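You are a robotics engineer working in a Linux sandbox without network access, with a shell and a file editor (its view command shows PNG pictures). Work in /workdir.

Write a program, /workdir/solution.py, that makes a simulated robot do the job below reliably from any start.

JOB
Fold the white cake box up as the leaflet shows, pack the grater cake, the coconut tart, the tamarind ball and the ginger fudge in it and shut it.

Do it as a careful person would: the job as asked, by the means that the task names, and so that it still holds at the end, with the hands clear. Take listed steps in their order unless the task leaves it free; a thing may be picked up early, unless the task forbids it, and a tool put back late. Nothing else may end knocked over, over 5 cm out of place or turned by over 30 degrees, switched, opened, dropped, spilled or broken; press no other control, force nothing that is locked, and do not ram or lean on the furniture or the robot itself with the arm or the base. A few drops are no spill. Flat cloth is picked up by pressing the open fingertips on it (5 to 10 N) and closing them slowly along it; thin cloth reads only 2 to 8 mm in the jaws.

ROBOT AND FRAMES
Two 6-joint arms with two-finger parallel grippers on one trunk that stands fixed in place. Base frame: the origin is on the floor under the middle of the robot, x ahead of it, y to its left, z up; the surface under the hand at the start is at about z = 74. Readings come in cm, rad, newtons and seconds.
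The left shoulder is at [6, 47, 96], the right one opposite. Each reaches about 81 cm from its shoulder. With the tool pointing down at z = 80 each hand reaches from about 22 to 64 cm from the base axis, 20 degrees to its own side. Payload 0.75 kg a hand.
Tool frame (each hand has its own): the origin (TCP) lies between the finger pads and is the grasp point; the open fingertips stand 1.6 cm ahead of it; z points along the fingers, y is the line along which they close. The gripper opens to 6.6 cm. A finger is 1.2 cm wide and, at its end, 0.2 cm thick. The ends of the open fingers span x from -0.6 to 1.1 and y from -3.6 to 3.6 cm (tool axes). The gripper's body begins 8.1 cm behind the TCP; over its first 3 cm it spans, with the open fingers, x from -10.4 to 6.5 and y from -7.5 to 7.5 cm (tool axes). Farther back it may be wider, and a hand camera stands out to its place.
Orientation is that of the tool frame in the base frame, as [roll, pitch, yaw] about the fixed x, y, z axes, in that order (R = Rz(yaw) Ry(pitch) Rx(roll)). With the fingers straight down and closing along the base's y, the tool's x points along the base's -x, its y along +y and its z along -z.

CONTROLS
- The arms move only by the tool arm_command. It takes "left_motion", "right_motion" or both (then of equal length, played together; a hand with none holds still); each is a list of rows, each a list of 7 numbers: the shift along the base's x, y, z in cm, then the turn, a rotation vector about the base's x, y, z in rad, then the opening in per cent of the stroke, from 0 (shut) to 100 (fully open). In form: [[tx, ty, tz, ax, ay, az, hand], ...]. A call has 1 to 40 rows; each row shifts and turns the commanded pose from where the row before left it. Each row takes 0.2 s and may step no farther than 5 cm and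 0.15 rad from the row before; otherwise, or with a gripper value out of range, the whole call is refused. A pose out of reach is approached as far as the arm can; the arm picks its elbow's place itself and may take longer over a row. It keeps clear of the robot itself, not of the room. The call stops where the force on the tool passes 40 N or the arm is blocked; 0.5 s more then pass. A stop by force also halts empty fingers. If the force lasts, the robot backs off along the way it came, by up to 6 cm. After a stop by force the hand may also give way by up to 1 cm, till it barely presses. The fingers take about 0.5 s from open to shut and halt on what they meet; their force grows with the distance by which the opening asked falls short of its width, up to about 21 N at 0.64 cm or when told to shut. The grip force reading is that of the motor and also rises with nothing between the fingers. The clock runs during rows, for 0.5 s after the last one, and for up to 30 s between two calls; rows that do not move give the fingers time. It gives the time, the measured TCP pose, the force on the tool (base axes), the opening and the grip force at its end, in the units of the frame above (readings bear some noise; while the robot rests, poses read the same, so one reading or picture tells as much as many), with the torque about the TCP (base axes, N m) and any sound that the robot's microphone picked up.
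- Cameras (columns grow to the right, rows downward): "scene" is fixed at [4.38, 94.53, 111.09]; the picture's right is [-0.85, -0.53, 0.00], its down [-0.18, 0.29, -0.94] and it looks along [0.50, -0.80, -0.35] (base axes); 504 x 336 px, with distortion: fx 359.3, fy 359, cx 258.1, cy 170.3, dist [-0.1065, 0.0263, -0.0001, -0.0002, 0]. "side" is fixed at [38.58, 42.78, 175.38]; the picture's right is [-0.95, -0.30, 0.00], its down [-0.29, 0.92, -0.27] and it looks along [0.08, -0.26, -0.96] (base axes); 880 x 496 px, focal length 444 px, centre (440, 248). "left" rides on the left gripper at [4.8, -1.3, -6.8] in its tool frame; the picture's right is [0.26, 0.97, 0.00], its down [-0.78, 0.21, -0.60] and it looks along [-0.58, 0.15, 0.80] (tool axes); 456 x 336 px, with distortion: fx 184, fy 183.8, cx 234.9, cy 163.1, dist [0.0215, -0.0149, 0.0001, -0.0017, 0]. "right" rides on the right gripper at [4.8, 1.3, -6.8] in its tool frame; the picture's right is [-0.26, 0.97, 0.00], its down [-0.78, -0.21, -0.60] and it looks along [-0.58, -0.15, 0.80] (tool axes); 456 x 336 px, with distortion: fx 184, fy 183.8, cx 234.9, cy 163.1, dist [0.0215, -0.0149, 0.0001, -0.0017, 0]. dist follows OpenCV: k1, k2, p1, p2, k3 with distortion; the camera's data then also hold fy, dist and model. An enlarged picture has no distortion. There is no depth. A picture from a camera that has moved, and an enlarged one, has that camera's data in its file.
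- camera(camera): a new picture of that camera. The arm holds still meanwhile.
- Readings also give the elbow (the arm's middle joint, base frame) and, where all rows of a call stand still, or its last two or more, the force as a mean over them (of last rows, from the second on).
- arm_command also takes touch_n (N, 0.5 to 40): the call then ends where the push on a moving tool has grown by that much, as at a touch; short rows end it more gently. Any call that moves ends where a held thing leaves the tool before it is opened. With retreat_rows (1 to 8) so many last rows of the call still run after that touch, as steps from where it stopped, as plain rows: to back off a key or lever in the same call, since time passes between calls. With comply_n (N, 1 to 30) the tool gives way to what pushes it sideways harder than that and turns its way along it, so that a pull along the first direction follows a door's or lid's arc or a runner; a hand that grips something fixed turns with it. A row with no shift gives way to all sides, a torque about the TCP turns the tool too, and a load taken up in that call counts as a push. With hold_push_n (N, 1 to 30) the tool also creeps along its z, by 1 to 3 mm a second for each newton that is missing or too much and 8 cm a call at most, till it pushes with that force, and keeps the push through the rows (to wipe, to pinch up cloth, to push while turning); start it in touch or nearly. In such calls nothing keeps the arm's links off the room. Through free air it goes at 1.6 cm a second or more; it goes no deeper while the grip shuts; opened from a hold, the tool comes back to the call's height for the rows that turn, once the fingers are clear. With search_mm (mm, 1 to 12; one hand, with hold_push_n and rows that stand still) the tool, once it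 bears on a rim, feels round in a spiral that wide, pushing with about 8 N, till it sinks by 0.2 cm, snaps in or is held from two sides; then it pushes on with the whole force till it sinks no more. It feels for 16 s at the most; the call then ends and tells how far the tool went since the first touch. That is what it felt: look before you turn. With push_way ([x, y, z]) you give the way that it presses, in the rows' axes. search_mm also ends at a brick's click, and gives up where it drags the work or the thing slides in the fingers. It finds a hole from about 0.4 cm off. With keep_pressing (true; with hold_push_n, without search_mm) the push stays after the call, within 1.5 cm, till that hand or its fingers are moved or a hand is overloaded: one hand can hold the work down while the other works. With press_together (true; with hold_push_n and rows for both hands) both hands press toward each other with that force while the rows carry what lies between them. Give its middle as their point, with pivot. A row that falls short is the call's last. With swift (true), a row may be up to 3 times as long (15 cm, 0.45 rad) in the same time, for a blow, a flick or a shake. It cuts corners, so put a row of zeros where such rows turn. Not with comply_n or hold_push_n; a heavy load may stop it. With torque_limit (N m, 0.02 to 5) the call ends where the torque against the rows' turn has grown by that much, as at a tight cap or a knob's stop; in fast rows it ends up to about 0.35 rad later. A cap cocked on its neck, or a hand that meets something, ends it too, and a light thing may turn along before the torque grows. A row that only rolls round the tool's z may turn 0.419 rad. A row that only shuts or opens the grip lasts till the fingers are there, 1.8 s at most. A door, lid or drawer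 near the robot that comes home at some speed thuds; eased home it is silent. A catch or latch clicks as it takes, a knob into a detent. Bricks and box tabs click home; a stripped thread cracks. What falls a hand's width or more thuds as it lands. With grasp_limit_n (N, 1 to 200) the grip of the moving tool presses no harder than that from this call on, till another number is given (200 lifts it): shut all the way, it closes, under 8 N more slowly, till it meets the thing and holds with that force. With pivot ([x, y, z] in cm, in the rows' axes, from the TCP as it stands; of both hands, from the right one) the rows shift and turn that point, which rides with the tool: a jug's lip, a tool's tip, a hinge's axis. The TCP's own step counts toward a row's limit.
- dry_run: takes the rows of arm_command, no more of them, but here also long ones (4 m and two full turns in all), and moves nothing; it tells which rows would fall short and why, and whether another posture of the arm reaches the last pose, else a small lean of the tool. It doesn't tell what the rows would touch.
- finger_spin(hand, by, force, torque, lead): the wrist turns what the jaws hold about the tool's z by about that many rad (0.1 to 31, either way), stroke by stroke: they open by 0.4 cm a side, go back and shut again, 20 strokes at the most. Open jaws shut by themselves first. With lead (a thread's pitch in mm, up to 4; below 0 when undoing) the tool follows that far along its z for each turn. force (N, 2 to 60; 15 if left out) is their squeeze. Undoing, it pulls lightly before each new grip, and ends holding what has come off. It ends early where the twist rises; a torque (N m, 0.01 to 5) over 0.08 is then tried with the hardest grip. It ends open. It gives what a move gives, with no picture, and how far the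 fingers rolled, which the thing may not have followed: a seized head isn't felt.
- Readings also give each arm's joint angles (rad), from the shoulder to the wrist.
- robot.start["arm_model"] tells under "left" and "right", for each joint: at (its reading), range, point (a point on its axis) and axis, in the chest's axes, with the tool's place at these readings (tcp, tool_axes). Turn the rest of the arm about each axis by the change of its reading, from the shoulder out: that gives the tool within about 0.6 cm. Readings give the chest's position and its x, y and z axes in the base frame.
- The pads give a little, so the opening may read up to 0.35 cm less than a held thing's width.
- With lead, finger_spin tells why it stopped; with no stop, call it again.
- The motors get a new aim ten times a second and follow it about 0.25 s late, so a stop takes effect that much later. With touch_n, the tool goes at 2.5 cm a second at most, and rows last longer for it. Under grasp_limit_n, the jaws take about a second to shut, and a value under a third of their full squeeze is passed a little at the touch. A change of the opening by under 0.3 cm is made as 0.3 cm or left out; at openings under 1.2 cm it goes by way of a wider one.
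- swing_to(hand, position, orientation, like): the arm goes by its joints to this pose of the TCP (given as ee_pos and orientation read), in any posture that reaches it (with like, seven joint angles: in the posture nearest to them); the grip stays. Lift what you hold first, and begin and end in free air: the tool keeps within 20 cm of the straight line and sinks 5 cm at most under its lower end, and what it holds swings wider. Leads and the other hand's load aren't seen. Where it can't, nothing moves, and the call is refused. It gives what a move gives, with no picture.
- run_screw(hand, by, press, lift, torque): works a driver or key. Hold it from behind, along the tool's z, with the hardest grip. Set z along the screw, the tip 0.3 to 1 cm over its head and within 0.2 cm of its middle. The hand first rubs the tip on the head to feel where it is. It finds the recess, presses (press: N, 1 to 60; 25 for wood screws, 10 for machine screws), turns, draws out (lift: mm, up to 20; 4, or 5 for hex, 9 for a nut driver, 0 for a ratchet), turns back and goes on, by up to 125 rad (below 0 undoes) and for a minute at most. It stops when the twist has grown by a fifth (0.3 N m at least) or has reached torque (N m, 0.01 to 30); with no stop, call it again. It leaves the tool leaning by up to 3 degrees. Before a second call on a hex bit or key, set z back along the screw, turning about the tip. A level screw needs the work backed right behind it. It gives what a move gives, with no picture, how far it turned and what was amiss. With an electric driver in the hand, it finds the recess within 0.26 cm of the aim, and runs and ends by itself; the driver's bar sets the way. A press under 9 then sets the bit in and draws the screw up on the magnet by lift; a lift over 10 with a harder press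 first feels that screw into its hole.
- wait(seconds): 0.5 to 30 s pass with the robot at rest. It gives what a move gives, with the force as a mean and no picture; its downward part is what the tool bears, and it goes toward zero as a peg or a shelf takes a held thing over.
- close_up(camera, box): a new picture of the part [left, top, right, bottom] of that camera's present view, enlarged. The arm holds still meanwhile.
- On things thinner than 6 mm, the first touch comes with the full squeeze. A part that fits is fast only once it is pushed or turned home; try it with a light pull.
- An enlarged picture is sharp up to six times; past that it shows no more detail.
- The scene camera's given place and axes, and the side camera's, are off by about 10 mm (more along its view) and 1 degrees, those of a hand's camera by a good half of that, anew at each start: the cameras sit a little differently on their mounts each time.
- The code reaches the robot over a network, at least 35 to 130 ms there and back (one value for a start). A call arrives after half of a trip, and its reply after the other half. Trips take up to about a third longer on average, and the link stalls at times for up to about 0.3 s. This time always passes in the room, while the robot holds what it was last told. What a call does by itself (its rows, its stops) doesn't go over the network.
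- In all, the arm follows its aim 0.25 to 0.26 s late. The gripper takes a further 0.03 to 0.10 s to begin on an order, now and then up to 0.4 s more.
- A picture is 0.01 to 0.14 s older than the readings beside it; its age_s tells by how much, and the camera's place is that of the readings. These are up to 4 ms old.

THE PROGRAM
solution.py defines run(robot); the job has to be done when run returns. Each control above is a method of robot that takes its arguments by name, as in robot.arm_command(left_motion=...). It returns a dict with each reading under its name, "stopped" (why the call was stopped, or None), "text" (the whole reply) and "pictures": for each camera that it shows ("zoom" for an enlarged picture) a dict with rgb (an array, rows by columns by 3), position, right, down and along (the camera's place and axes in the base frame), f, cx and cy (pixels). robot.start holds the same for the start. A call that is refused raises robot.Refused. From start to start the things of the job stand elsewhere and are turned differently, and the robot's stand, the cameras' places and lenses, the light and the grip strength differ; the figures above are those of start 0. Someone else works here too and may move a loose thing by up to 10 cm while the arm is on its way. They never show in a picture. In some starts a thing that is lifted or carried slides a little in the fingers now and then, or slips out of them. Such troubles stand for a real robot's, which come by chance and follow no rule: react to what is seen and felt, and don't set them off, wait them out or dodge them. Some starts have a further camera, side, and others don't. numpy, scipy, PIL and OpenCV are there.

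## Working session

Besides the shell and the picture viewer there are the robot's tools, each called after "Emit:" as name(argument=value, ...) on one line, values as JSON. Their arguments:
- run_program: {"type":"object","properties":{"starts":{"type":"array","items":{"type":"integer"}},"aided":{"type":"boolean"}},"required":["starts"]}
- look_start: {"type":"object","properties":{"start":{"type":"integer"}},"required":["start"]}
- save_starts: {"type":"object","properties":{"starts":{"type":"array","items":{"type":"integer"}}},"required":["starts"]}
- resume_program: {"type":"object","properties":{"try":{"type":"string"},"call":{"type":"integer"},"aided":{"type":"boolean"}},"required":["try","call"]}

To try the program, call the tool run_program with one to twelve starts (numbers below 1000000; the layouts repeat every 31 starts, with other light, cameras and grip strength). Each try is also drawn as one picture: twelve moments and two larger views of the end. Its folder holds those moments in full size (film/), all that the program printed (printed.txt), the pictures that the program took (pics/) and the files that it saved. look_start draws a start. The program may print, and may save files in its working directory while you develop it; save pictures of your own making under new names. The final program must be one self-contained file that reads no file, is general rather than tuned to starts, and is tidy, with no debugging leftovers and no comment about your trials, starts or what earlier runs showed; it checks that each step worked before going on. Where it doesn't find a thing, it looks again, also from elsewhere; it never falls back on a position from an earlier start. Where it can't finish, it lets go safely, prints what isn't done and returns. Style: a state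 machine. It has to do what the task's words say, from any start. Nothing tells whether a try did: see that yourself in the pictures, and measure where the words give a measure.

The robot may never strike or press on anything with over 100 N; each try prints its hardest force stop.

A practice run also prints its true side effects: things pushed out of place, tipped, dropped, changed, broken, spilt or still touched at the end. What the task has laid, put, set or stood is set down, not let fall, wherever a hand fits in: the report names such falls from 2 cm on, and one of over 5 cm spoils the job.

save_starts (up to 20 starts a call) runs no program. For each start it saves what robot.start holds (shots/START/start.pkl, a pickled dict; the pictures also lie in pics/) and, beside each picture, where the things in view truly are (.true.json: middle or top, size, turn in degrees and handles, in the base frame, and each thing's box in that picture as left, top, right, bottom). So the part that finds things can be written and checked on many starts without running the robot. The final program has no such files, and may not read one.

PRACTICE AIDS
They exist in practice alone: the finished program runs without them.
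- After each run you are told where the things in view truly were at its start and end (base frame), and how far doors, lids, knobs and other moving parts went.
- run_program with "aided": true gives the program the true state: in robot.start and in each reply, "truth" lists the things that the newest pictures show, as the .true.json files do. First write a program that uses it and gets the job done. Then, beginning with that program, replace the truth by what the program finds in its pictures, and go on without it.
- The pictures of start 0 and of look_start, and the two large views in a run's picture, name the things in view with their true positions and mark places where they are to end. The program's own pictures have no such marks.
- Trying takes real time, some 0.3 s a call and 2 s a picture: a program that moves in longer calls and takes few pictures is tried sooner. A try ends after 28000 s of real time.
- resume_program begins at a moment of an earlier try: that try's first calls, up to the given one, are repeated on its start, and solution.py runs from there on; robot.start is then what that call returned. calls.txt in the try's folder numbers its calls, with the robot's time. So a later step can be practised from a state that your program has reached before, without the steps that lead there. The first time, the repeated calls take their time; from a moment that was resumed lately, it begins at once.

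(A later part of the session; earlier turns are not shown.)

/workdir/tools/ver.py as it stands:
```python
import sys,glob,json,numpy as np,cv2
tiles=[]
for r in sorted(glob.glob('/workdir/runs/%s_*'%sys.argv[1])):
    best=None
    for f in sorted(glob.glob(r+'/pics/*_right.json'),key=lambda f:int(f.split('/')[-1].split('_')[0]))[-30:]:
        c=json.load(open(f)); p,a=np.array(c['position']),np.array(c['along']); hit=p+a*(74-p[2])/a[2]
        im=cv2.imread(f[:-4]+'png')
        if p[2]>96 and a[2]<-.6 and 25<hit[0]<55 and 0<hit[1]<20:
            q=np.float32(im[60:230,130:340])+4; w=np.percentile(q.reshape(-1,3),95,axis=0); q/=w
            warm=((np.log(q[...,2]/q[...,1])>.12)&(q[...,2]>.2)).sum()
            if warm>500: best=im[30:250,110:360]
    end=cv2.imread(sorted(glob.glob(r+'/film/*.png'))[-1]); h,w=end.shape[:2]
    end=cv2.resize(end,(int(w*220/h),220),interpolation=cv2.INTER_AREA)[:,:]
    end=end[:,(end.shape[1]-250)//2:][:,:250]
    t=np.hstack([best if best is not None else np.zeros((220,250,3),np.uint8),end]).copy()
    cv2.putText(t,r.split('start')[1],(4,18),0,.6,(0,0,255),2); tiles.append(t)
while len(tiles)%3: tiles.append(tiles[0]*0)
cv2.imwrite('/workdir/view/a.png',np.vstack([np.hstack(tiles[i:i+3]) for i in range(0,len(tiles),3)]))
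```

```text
truly, at the start (base frame, cm): white cake box middle [46.2, 29.8, 74.1], turned -17.0 degrees; grater cake middle [48.1, -5.2, 75.5], turned -138.0 degrees; white cake box inside top [46.3, 29.9, 74.3], turned -17.0 degrees; coconut tart middle [41.9, -10.1, 75.4], turned -142.0 degrees; tamarind ball middle [53.4, -11.7, 75.7], turned -142.0 degrees; ginger fudge middle [47.1, -16.7, 75.4], turned -62.0 degrees; new valve middle [40.0, -72.0, 75.0], turned -90.0 degrees; cracked valve middle [32.0, -63.0, 75.0], turned -90.0 degrees; white cake box left front ear middle [32.8, 22.2, 74.1], turned to -0.0 degrees (shut 90.0, open 0.0); white cake box front wall middle [42.9, 19.2, 74.1], turned to -0.0 degrees (shut 90.0, open 0.0); white cake box wall top middle [42.1, 16.5, 74.1], turned to -0.0 degrees (shut 90.0, open 0.0); pump piston middle [55.0, -80.0, 81.9], turned -90.0 degrees; white cake box inner wall middle [41.3, 13.9, 74.1], turned to 0.0 degrees (shut 90.0, open 0.0); white cake box left side middle [36.1, 32.9, 74.1], turned to 0.0 degrees (shut 90.0, open 0.0); white cake box right front ear middle [53.0, 15.9, 74.1], turned to -0.0 degrees (shut 90.0, open 0.0); white cake box right side middle [56.4, 26.6, 74.1], turned to 0.0 degrees (shut 90.0, open 0.0)
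truly, at the end (base frame, cm): white cake box middle [35.8, 12.1, 74.1], turned -13.0 degrees; grater cake middle [39.4, 12.8, 75.4], turned -104.0 degrees; white cake box inside top [35.9, 12.3, 74.3], turned -13.0 degrees; coconut tart middle [32.1, 9.3, 75.3], turned -87.0 degrees; tamarind ball middle [38.3, 8.0, 75.6], turned -115.0 degrees; ginger fudge middle [33.2, 15.2, 75.3], turned -104.0 degrees; cooling tray middle [47.5, -11.3, 74.6], turned -141.0 degrees; white cake box left back ear middle [32.5, 21.5, 76.6], turned to 89.4 degrees (shut 90.0, open 0.0); white cake box back wall middle [37.8, 20.6, 76.6], turned to 87.7 degrees (shut 90.0, open 0.0); white cake box wall top middle [34.0, 4.0, 79.1], turned to 88.0 degrees (shut 90.0, open 0.0); white cake box right front ear middle [39.1, 2.8, 76.6], turned to 89.6 degrees (shut 90.0, open 0.0); white cake box front wall middle [33.9, 3.6, 76.6], turned to 89.4 degrees (shut 90.0, open 0.0); white cake box right back ear middle [43.0, 19.0, 76.6], turned to 89.4 degrees (shut 90.0, open 0.0); white cake box inner wall middle [34.0, 4.3, 76.7], turned to 91.2 degrees (shut 90.0, open 0.0); white cake box lid flap middle [34.1, 4.8, 76.4], turned to 85.1 degrees (shut 90.0, open 0.0); white cake box lid middle [36.0, 12.8, 78.7], turned to 94.6 degrees (shut 90.0, open 0.0)
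truly, parts that move: white cake box left front ear turns from 90 (shut) to 0 (open) degrees: -0 at the start, -24.6 to 158.4 on the way, 89.6 at the end; white cake box front wall turns from 90 (shut) to 0 (open) degrees: -0 at the start, -2.5 to 91.2 on the way, 89.4 at the end; white cake box wall top turns from 90 (shut) to 0 (open) degrees: -0 at the start, -4.9 to 97.7 on the way, 88 at the end; white cake box inner wall turns from 90 (shut) to 0 (open) degrees: 0 at the start, -11.1 to 109.6 on the way, 91.2 at the end; white cake box left side turns from 90 (shut) to 0 (open) degrees: 0 at the start, 0 to 146.7 on the way, 89.6 at the end; white cake box right front ear turns from 90 (shut) to 0 (open) degrees: -0 at the start, -27.8 to 157.9 on the way, 89.6 at the end; white cake box right side turns from 90 (shut) to 0 (open) degrees: 0 at the start, 0 to 148.1 on the way, 89.7 at the end; white cake box left back ear turns from 90 (shut) to 0 (open) degrees: 0 at the start, -24.9 to 155.2 on the way, 89.4 at the end
pack coconut tart: the coconut tart has been moved
pack ginger fudge: the ginger fudge has been moved
The box is folded, packed and shut.

start 4053: the program ran to its end; ended at 1002 s after 673 calls; force stops 0; side effects: none; picture: runs/238_start4053/film.png
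truly, at the start (base frame, cm): white cake box middle [39.2, 32.2, 74.1], turned -6.0 degrees; grater cake middle [45.0, 2.1, 75.5], turned -174.0 degrees; white cake box inside top [39.2, 32.3, 74.3], turned -6.0 degrees; coconut tart middle [37.0, 1.8, 75.4], turned -178.0 degrees; tamarind ball middle [45.3, -6.3, 75.7], turned -178.0 degrees; ginger fudge middle [37.3, -6.6, 75.4], turned -98.0 degrees; cooling tray middle [41.2, -2.3, 74.6], turned -178.0 degrees; white cake box front wall middle [38.0, 21.1, 74.1], turned to -0.0 degrees (shut 90.0, open 0.0); white cake box wall top middle [37.7, 18.3, 74.1], turned to -0.0 degrees (shut 90.0, open 0.0); white cake box inner wall middle [37.4, 15.6, 74.1], turned to 0.0 degrees (shut 90.0, open 0.0); white cake box left front ear middle [27.4, 22.2, 74.1], turned to -0.0 degrees (shut 90.0, open 0.0); white cake box right front ear middle [48.5, 19.8, 74.1], turned to -0.0 degrees (shut 90.0, open 0.0); white cake box left side middle [28.6, 33.3, 74.1], turned to 0.0 degrees (shut 90.0, open 0.0); white cake box right side middle [49.8, 31.0, 74.1], turned to 0.0 degrees (shut 90.0, open 0.0); white cake box back wall middle [40.4, 43.2, 74.1], turned to -0.0 degrees (shut 90.0, open 0.0); white cake box left back ear middle [29.9, 44.3, 74.1], turned to 0.0 degrees (shut 90.0, open 0.0)
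truly, at the end (base frame, cm): white cake box inside top [36.2, 20.6, 74.3], turned -12.0 degrees; white cake box back wall middle [38.0, 29.0, 76.6], turned to 87.6 degrees (shut 90.0, open 0.0); white cake box lid middle [36.3, 21.1, 78.7], turned to 94.7 degrees (shut 90.0, open 0.0); white cake box left lid wing middle [29.1, 22.5, 76.8], turned to 101.9 degrees (shut 90.0, open 0.0); white cake box left side middle [28.2, 22.2, 76.6], turned to 89.6 degrees (shut 90.0, open 0.0); cooling tray middle [41.3, -2.0, 74.6], turned 180.0 degrees; white cake box right lid wing middle [43.4, 19.3, 76.8], turned to 102.0 degrees (shut 90.0, open 0.0); white cake box right side middle [44.1, 18.7, 76.6], turned to 89.8 degrees (shut 90.0, open 0.0); white cake box wall top middle [34.3, 12.3, 79.1], turned to 82.0 degrees (shut 90.0, open 0.0); white cake box lid flap middle [34.5, 13.1, 76.4], turned to 85.0 degrees (shut 90.0, open 0.0); white cake box inner wall middle [34.4, 12.7, 76.7], turned to 97.0 degrees (shut 90.0, open 0.0); white cake box front wall middle [34.3, 12.0, 76.6], turned to 89.5 degrees (shut 90.0, open 0.0)
truly, parts that move: white cake box front wall turns from 90 (shut) to 0 (open) degrees: -0 at the start, -5 to 90.9 on the way, 89.5 at the end; white cake box wall top turns from 90 (shut) to 0 (open) degrees: -0 at the start, -4.3 to 97.3 on the way, 82 at the end; white cake box inner wall turns from 90 (shut) to 0 (open) degrees: 0 at the start, -12 to 109.9 on the way, 97 at the end; white cake box left front ear turns from 90 (shut) to 0 (open) degrees: -0 at the start, -33.7 to 159.6 on the way, 89.6 at the end; white cake box right front ear turns from 90 (shut) to 0 (open) degrees: -0 at the start, -33.5 to 157.2 on the way, 89.6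 at the end; white cake box left side turns from 90 (shut) to 0 (open) degrees: 0 at the start, 0 to 149.7 on the way, 89.6 at the end; white cake box right side turns from 90 (shut) to 0 (open) degrees: 0 at the start, 0 to 149.7 on the way, 89.8 at the end; white cake box back wall turns from 90 (shut) to 0 (open) degrees: -0 at the start, -2.7 to 90.5 on the way, 87.6 at the end
The box is folded, packed and shut.

start 4056: the program ran to its end; ended at 1034 s after 677 calls; force stops 0; side effects: none; picture: runs/238_start4056/film.png
truly, at the start (base frame, cm): white cake box middle [37.9, 23.9, 74.1], turned -13.0 degrees; grater cake middle [54.6, -6.3, 75.5], turned -166.0 degrees; white cake box inside top [38.0, 24.0, 74.3], turned -13.0 degrees; coconut tart middle [46.8, -7.8, 75.4], turned -170.0 degrees; tamarind ball middle [56.2, -14.6, 75.7], turned -170.0 degrees; ginger fudge middle [48.3, -16.0, 75.4], turned -90.0 degrees; white cake box wall top middle [34.7, 10.3, 74.1], turned to -0.0 degrees (shut 90.0, open 0.0); white cake box inner wall middle [34.1, 7.7, 74.1], turned to 0.0 degrees (shut 90.0, open 0.0); white cake box front wall middle [35.4, 13.0, 74.1], turned to -0.0 degrees (shut 90.0, open 0.0); white cake box left front ear middle [25.0, 15.4, 74.1], turned to -0.0 degrees (shut 90.0, open 0.0); white cake box right front ear middle [45.7, 10.5, 74.1], turned to -0.0 degrees (shut 90.0, open 0.0); white cake box left side middle [27.6, 26.3, 74.1], turned to 0.0 degrees (shut 90.0, open 0.0); white cake box right side middle [48.3, 21.4, 74.1], turned to 0.0 degrees (shut 90.0, open 0.0); cooling tray middle [51.5, -11.2, 74.6], turned -170.0 degrees; white cake box back wall middle [40.5, 34.7, 74.1],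 turned to -0.0 degrees (shut 90.0, open 0.0); white cake box left back ear middle [30.2, 37.1, 74.1], turned to 0.0 degrees (shut 90.0, open 0.0)
truly, at the end (base frame, cm): white cake box middle [35.7, 12.6, 74.1], turned -11.0 degrees; grater cake middle [38.8, 13.4, 75.4], turned -101.0 degrees; white cake box inside top [35.7, 12.8, 74.3], turned -11.0 degrees; coconut tart middle [32.0, 10.2, 75.3], turned -141.0 degrees; tamarind ball middle [38.1, 8.9, 75.6], turned -141.0 degrees; ginger fudge middle [32.9, 16.1, 75.3], turned -99.0 degrees; white cake box back wall middle [37.4, 21.2, 76.6], turned to 87.6 degrees (shut 90.0, open 0.0); cooling tray middle [51.5, -11.3, 74.6], turned -170.0 degrees; white cake box wall top middle [34.1, 4.4, 79.1], turned to 87.6 degrees (shut 90.0, open 0.0); white cake box right back ear middle [42.6, 19.7, 76.6], turned to 89.4 degrees (shut 90.0, open 0.0); white cake box right front ear middle [39.2, 3.4, 76.6], turned to 89.6 degrees (shut 90.0, open 0.0); white cake box front wall middle [34.0, 4.1, 76.6], turned to 89.4 degrees (shut 90.0, open 0.0); white cake box inner wall middle [34.1, 4.8, 76.7], turned to 91.6 degrees (shut 90.0, open 0.0); white cake box lid middle [35.8, 13.3, 78.7], turned to 94.7 degrees (shut 90.0, open 0.0); white cake box lid flap middle [34.2, 5.2, 76.4], turned to 85.0 degrees (shut 90.0, open 0.0); white cake box left lid wing middle [28.4, 14.5, 76.8], turned to 94.6 degrees (shut 90.0, open 0.0)
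truly, parts that move: white cake box wall top turns from 90 (shut) to 0 (open) degrees: -0 at the start, -6.4 to 97.3 on the way, 87.6 at the end; white cake box inner wall turns from 90 (shut) to 0 (open) degrees: 0 at the start, -12.3 to 108.6 on the way, 91.6 at the end; white cake box front wall turns from 90 (shut) to 0 (open) degrees: -0 at the start, -3 to 91.2 on the way, 89.4 at the end; white cake box left front ear turns from 90 (shut) to 0 (open) degrees: -0 at the start, -32.5 to 158 on the way, 89.6 at the end; white cake box right front ear turns from 90 (shut) to 0 (open) degrees: -0 at the start, -18.5 to 160.2 on the way, 89.6 at the end; white cake box left side turns from 90 (shut) to 0 (open) degrees: 0 at the start, 0 to 149.4 on the way, 89.8 at the end; white cake box right side turns from 90 (shut) to 0 (open) degrees: 0 at the start, 0 to 144.5 on the way, 89.7 at the end; white cake box back wall turns from 90 (shut) to 0 (open) degrees: -0 at the start, -2.7 to 90.5 on the way, 87.6 at the end
raise_side left side: the left hand did not get to its pose
pack ginger fudge: the ginger fudge has been moved
The box is folded, packed and shut.
```

```bash
cd /workdir; cmp solution.py /tmp/final_f.py && echo same; python3 tools/ver.py 238; for d in runs/238_*; do echo "${d##*start}: $(tr '\n' '|' < $d/printed.txt)"; done
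```

```text
same
4030: lift_front: the right hand did not get to its pose|The box is folded, packed and shut.|
4032: The box is folded, packed and shut.|
4034: The box is folded, packed and shut.|
4037: The box is folded, packed and shut.|
4038: The box is folded, packed and shut.|
4041: The box is folded, packed and shut.|
4043: The box is folded, packed and shut.|
4045: The box is folded, packed and shut.|
4048: The box is folded, packed and shut.|
4050: pack coconut tart: the coconut tart has been moved|pack ginger fudge: the ginger fudge has been moved|The box is folded, packed and shut.|
4053: The box is folded, packed and shut.|
4056: raise_side left side: the left hand did not get to its pose|pack ginger fudge: the ginger fudge has been moved|The box is folded, packed and shut.|
```

View /workdir/view/a.png

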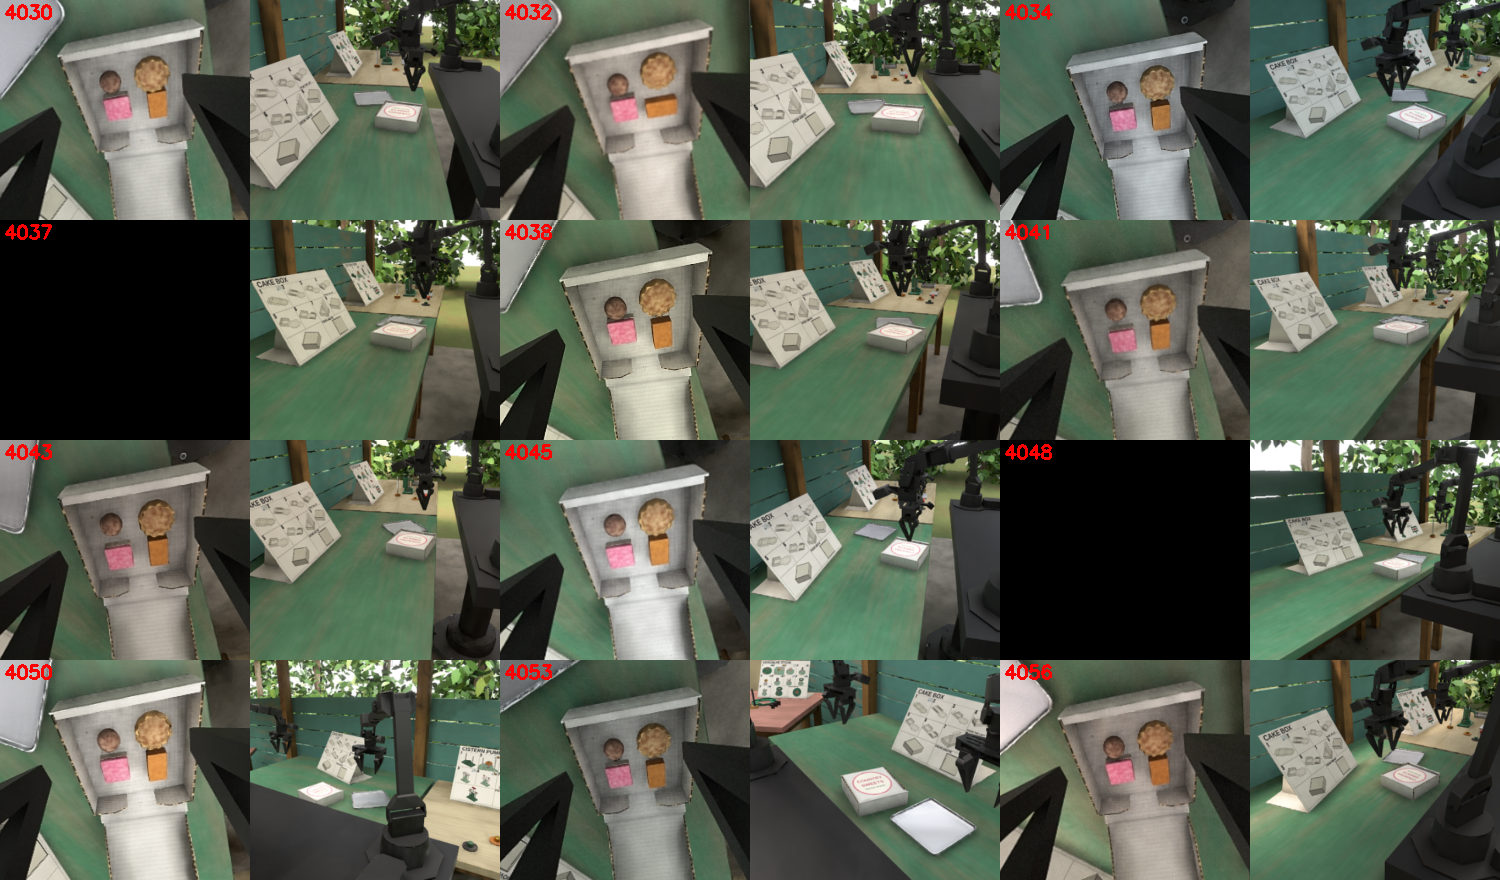

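```bash
cd /workdir; python3 - <<'E'
import glob,json,cv2,numpy as np
rows=[]
for s in (4037,4048):
    fs=sorted(glob.glob('runs/238_start%d/pics/*_right.json'%s),key=lambda f:int(f.split('/')[-1].split('_')[0]))[-13:-1]
    t=[]
    for f in fs:
        im=cv2.resize(cv2.imread(f[:-4]+'png'),(304,224),interpolation=cv2.INTER_AREA)
        cv2.putText(im,'%d %s'%(s,f.split('/')[-1].split('_')[0]),(4,18),0,.6,(0,0,255),2); t.append(im)
    rows+=[np.hstack(t[:6]),np.hstack(t[6:])]
cv2.imwrite('view/a.png',np.vstack(rows))
E
python3 -m py_compile solution.py && echo compiles; grep -n "open(\|pickle\|truth\|imwrite" solution.py
```

```text
compiles
```

View /workdir/view/a.png

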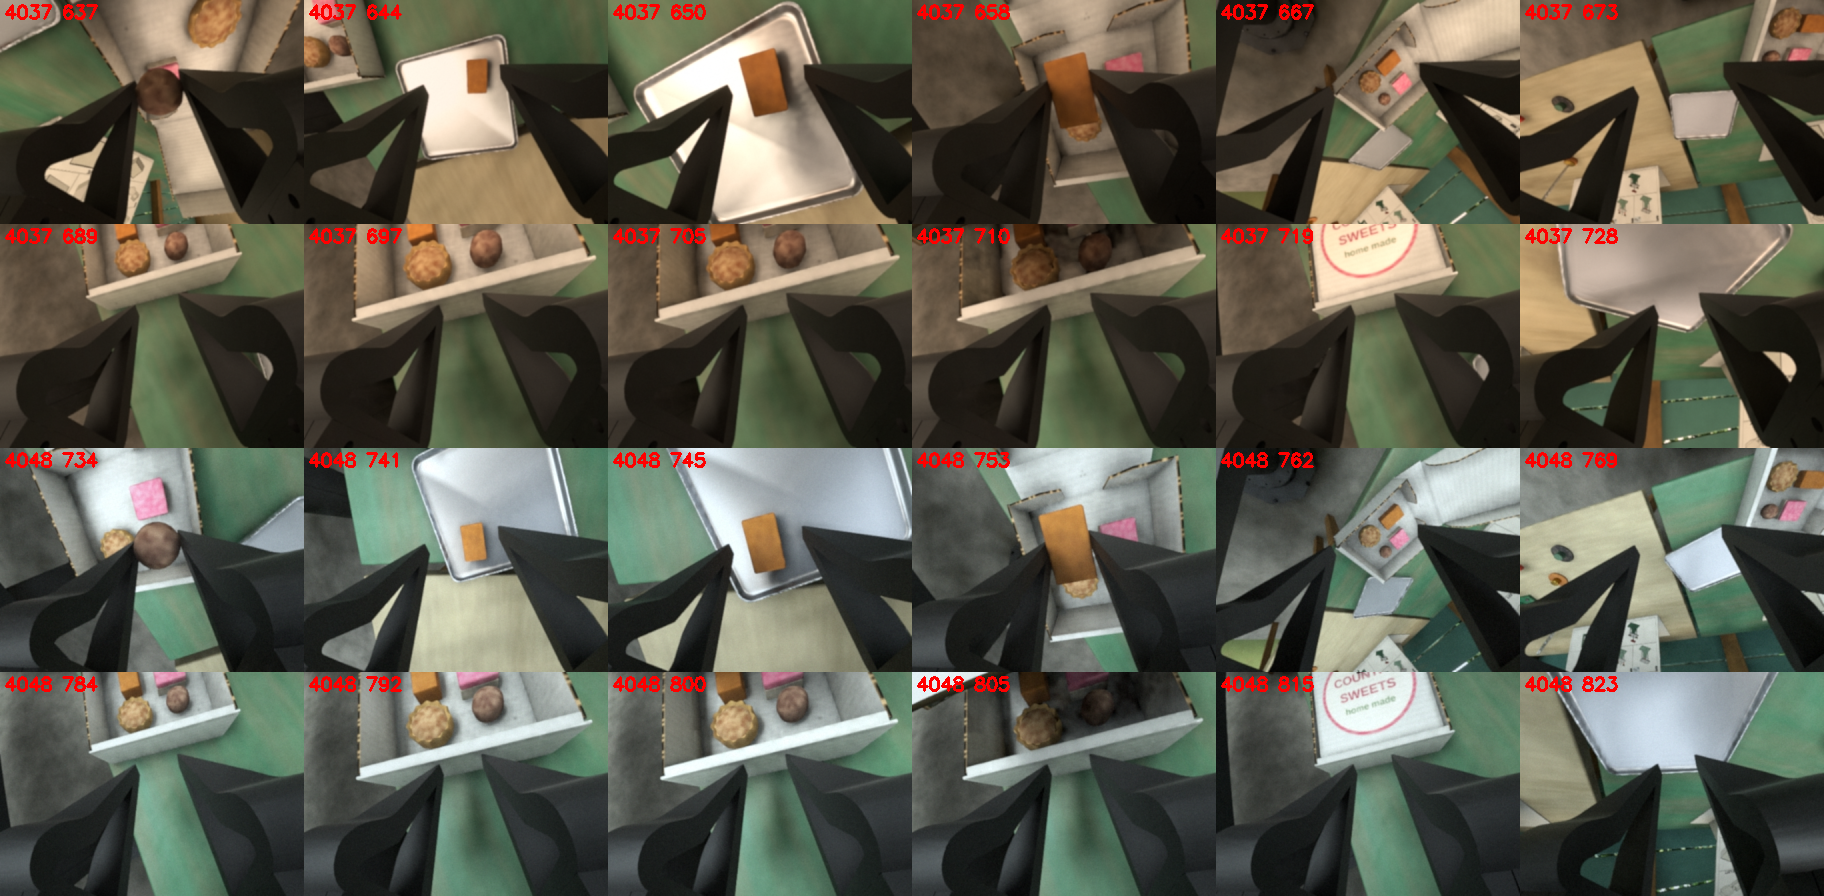

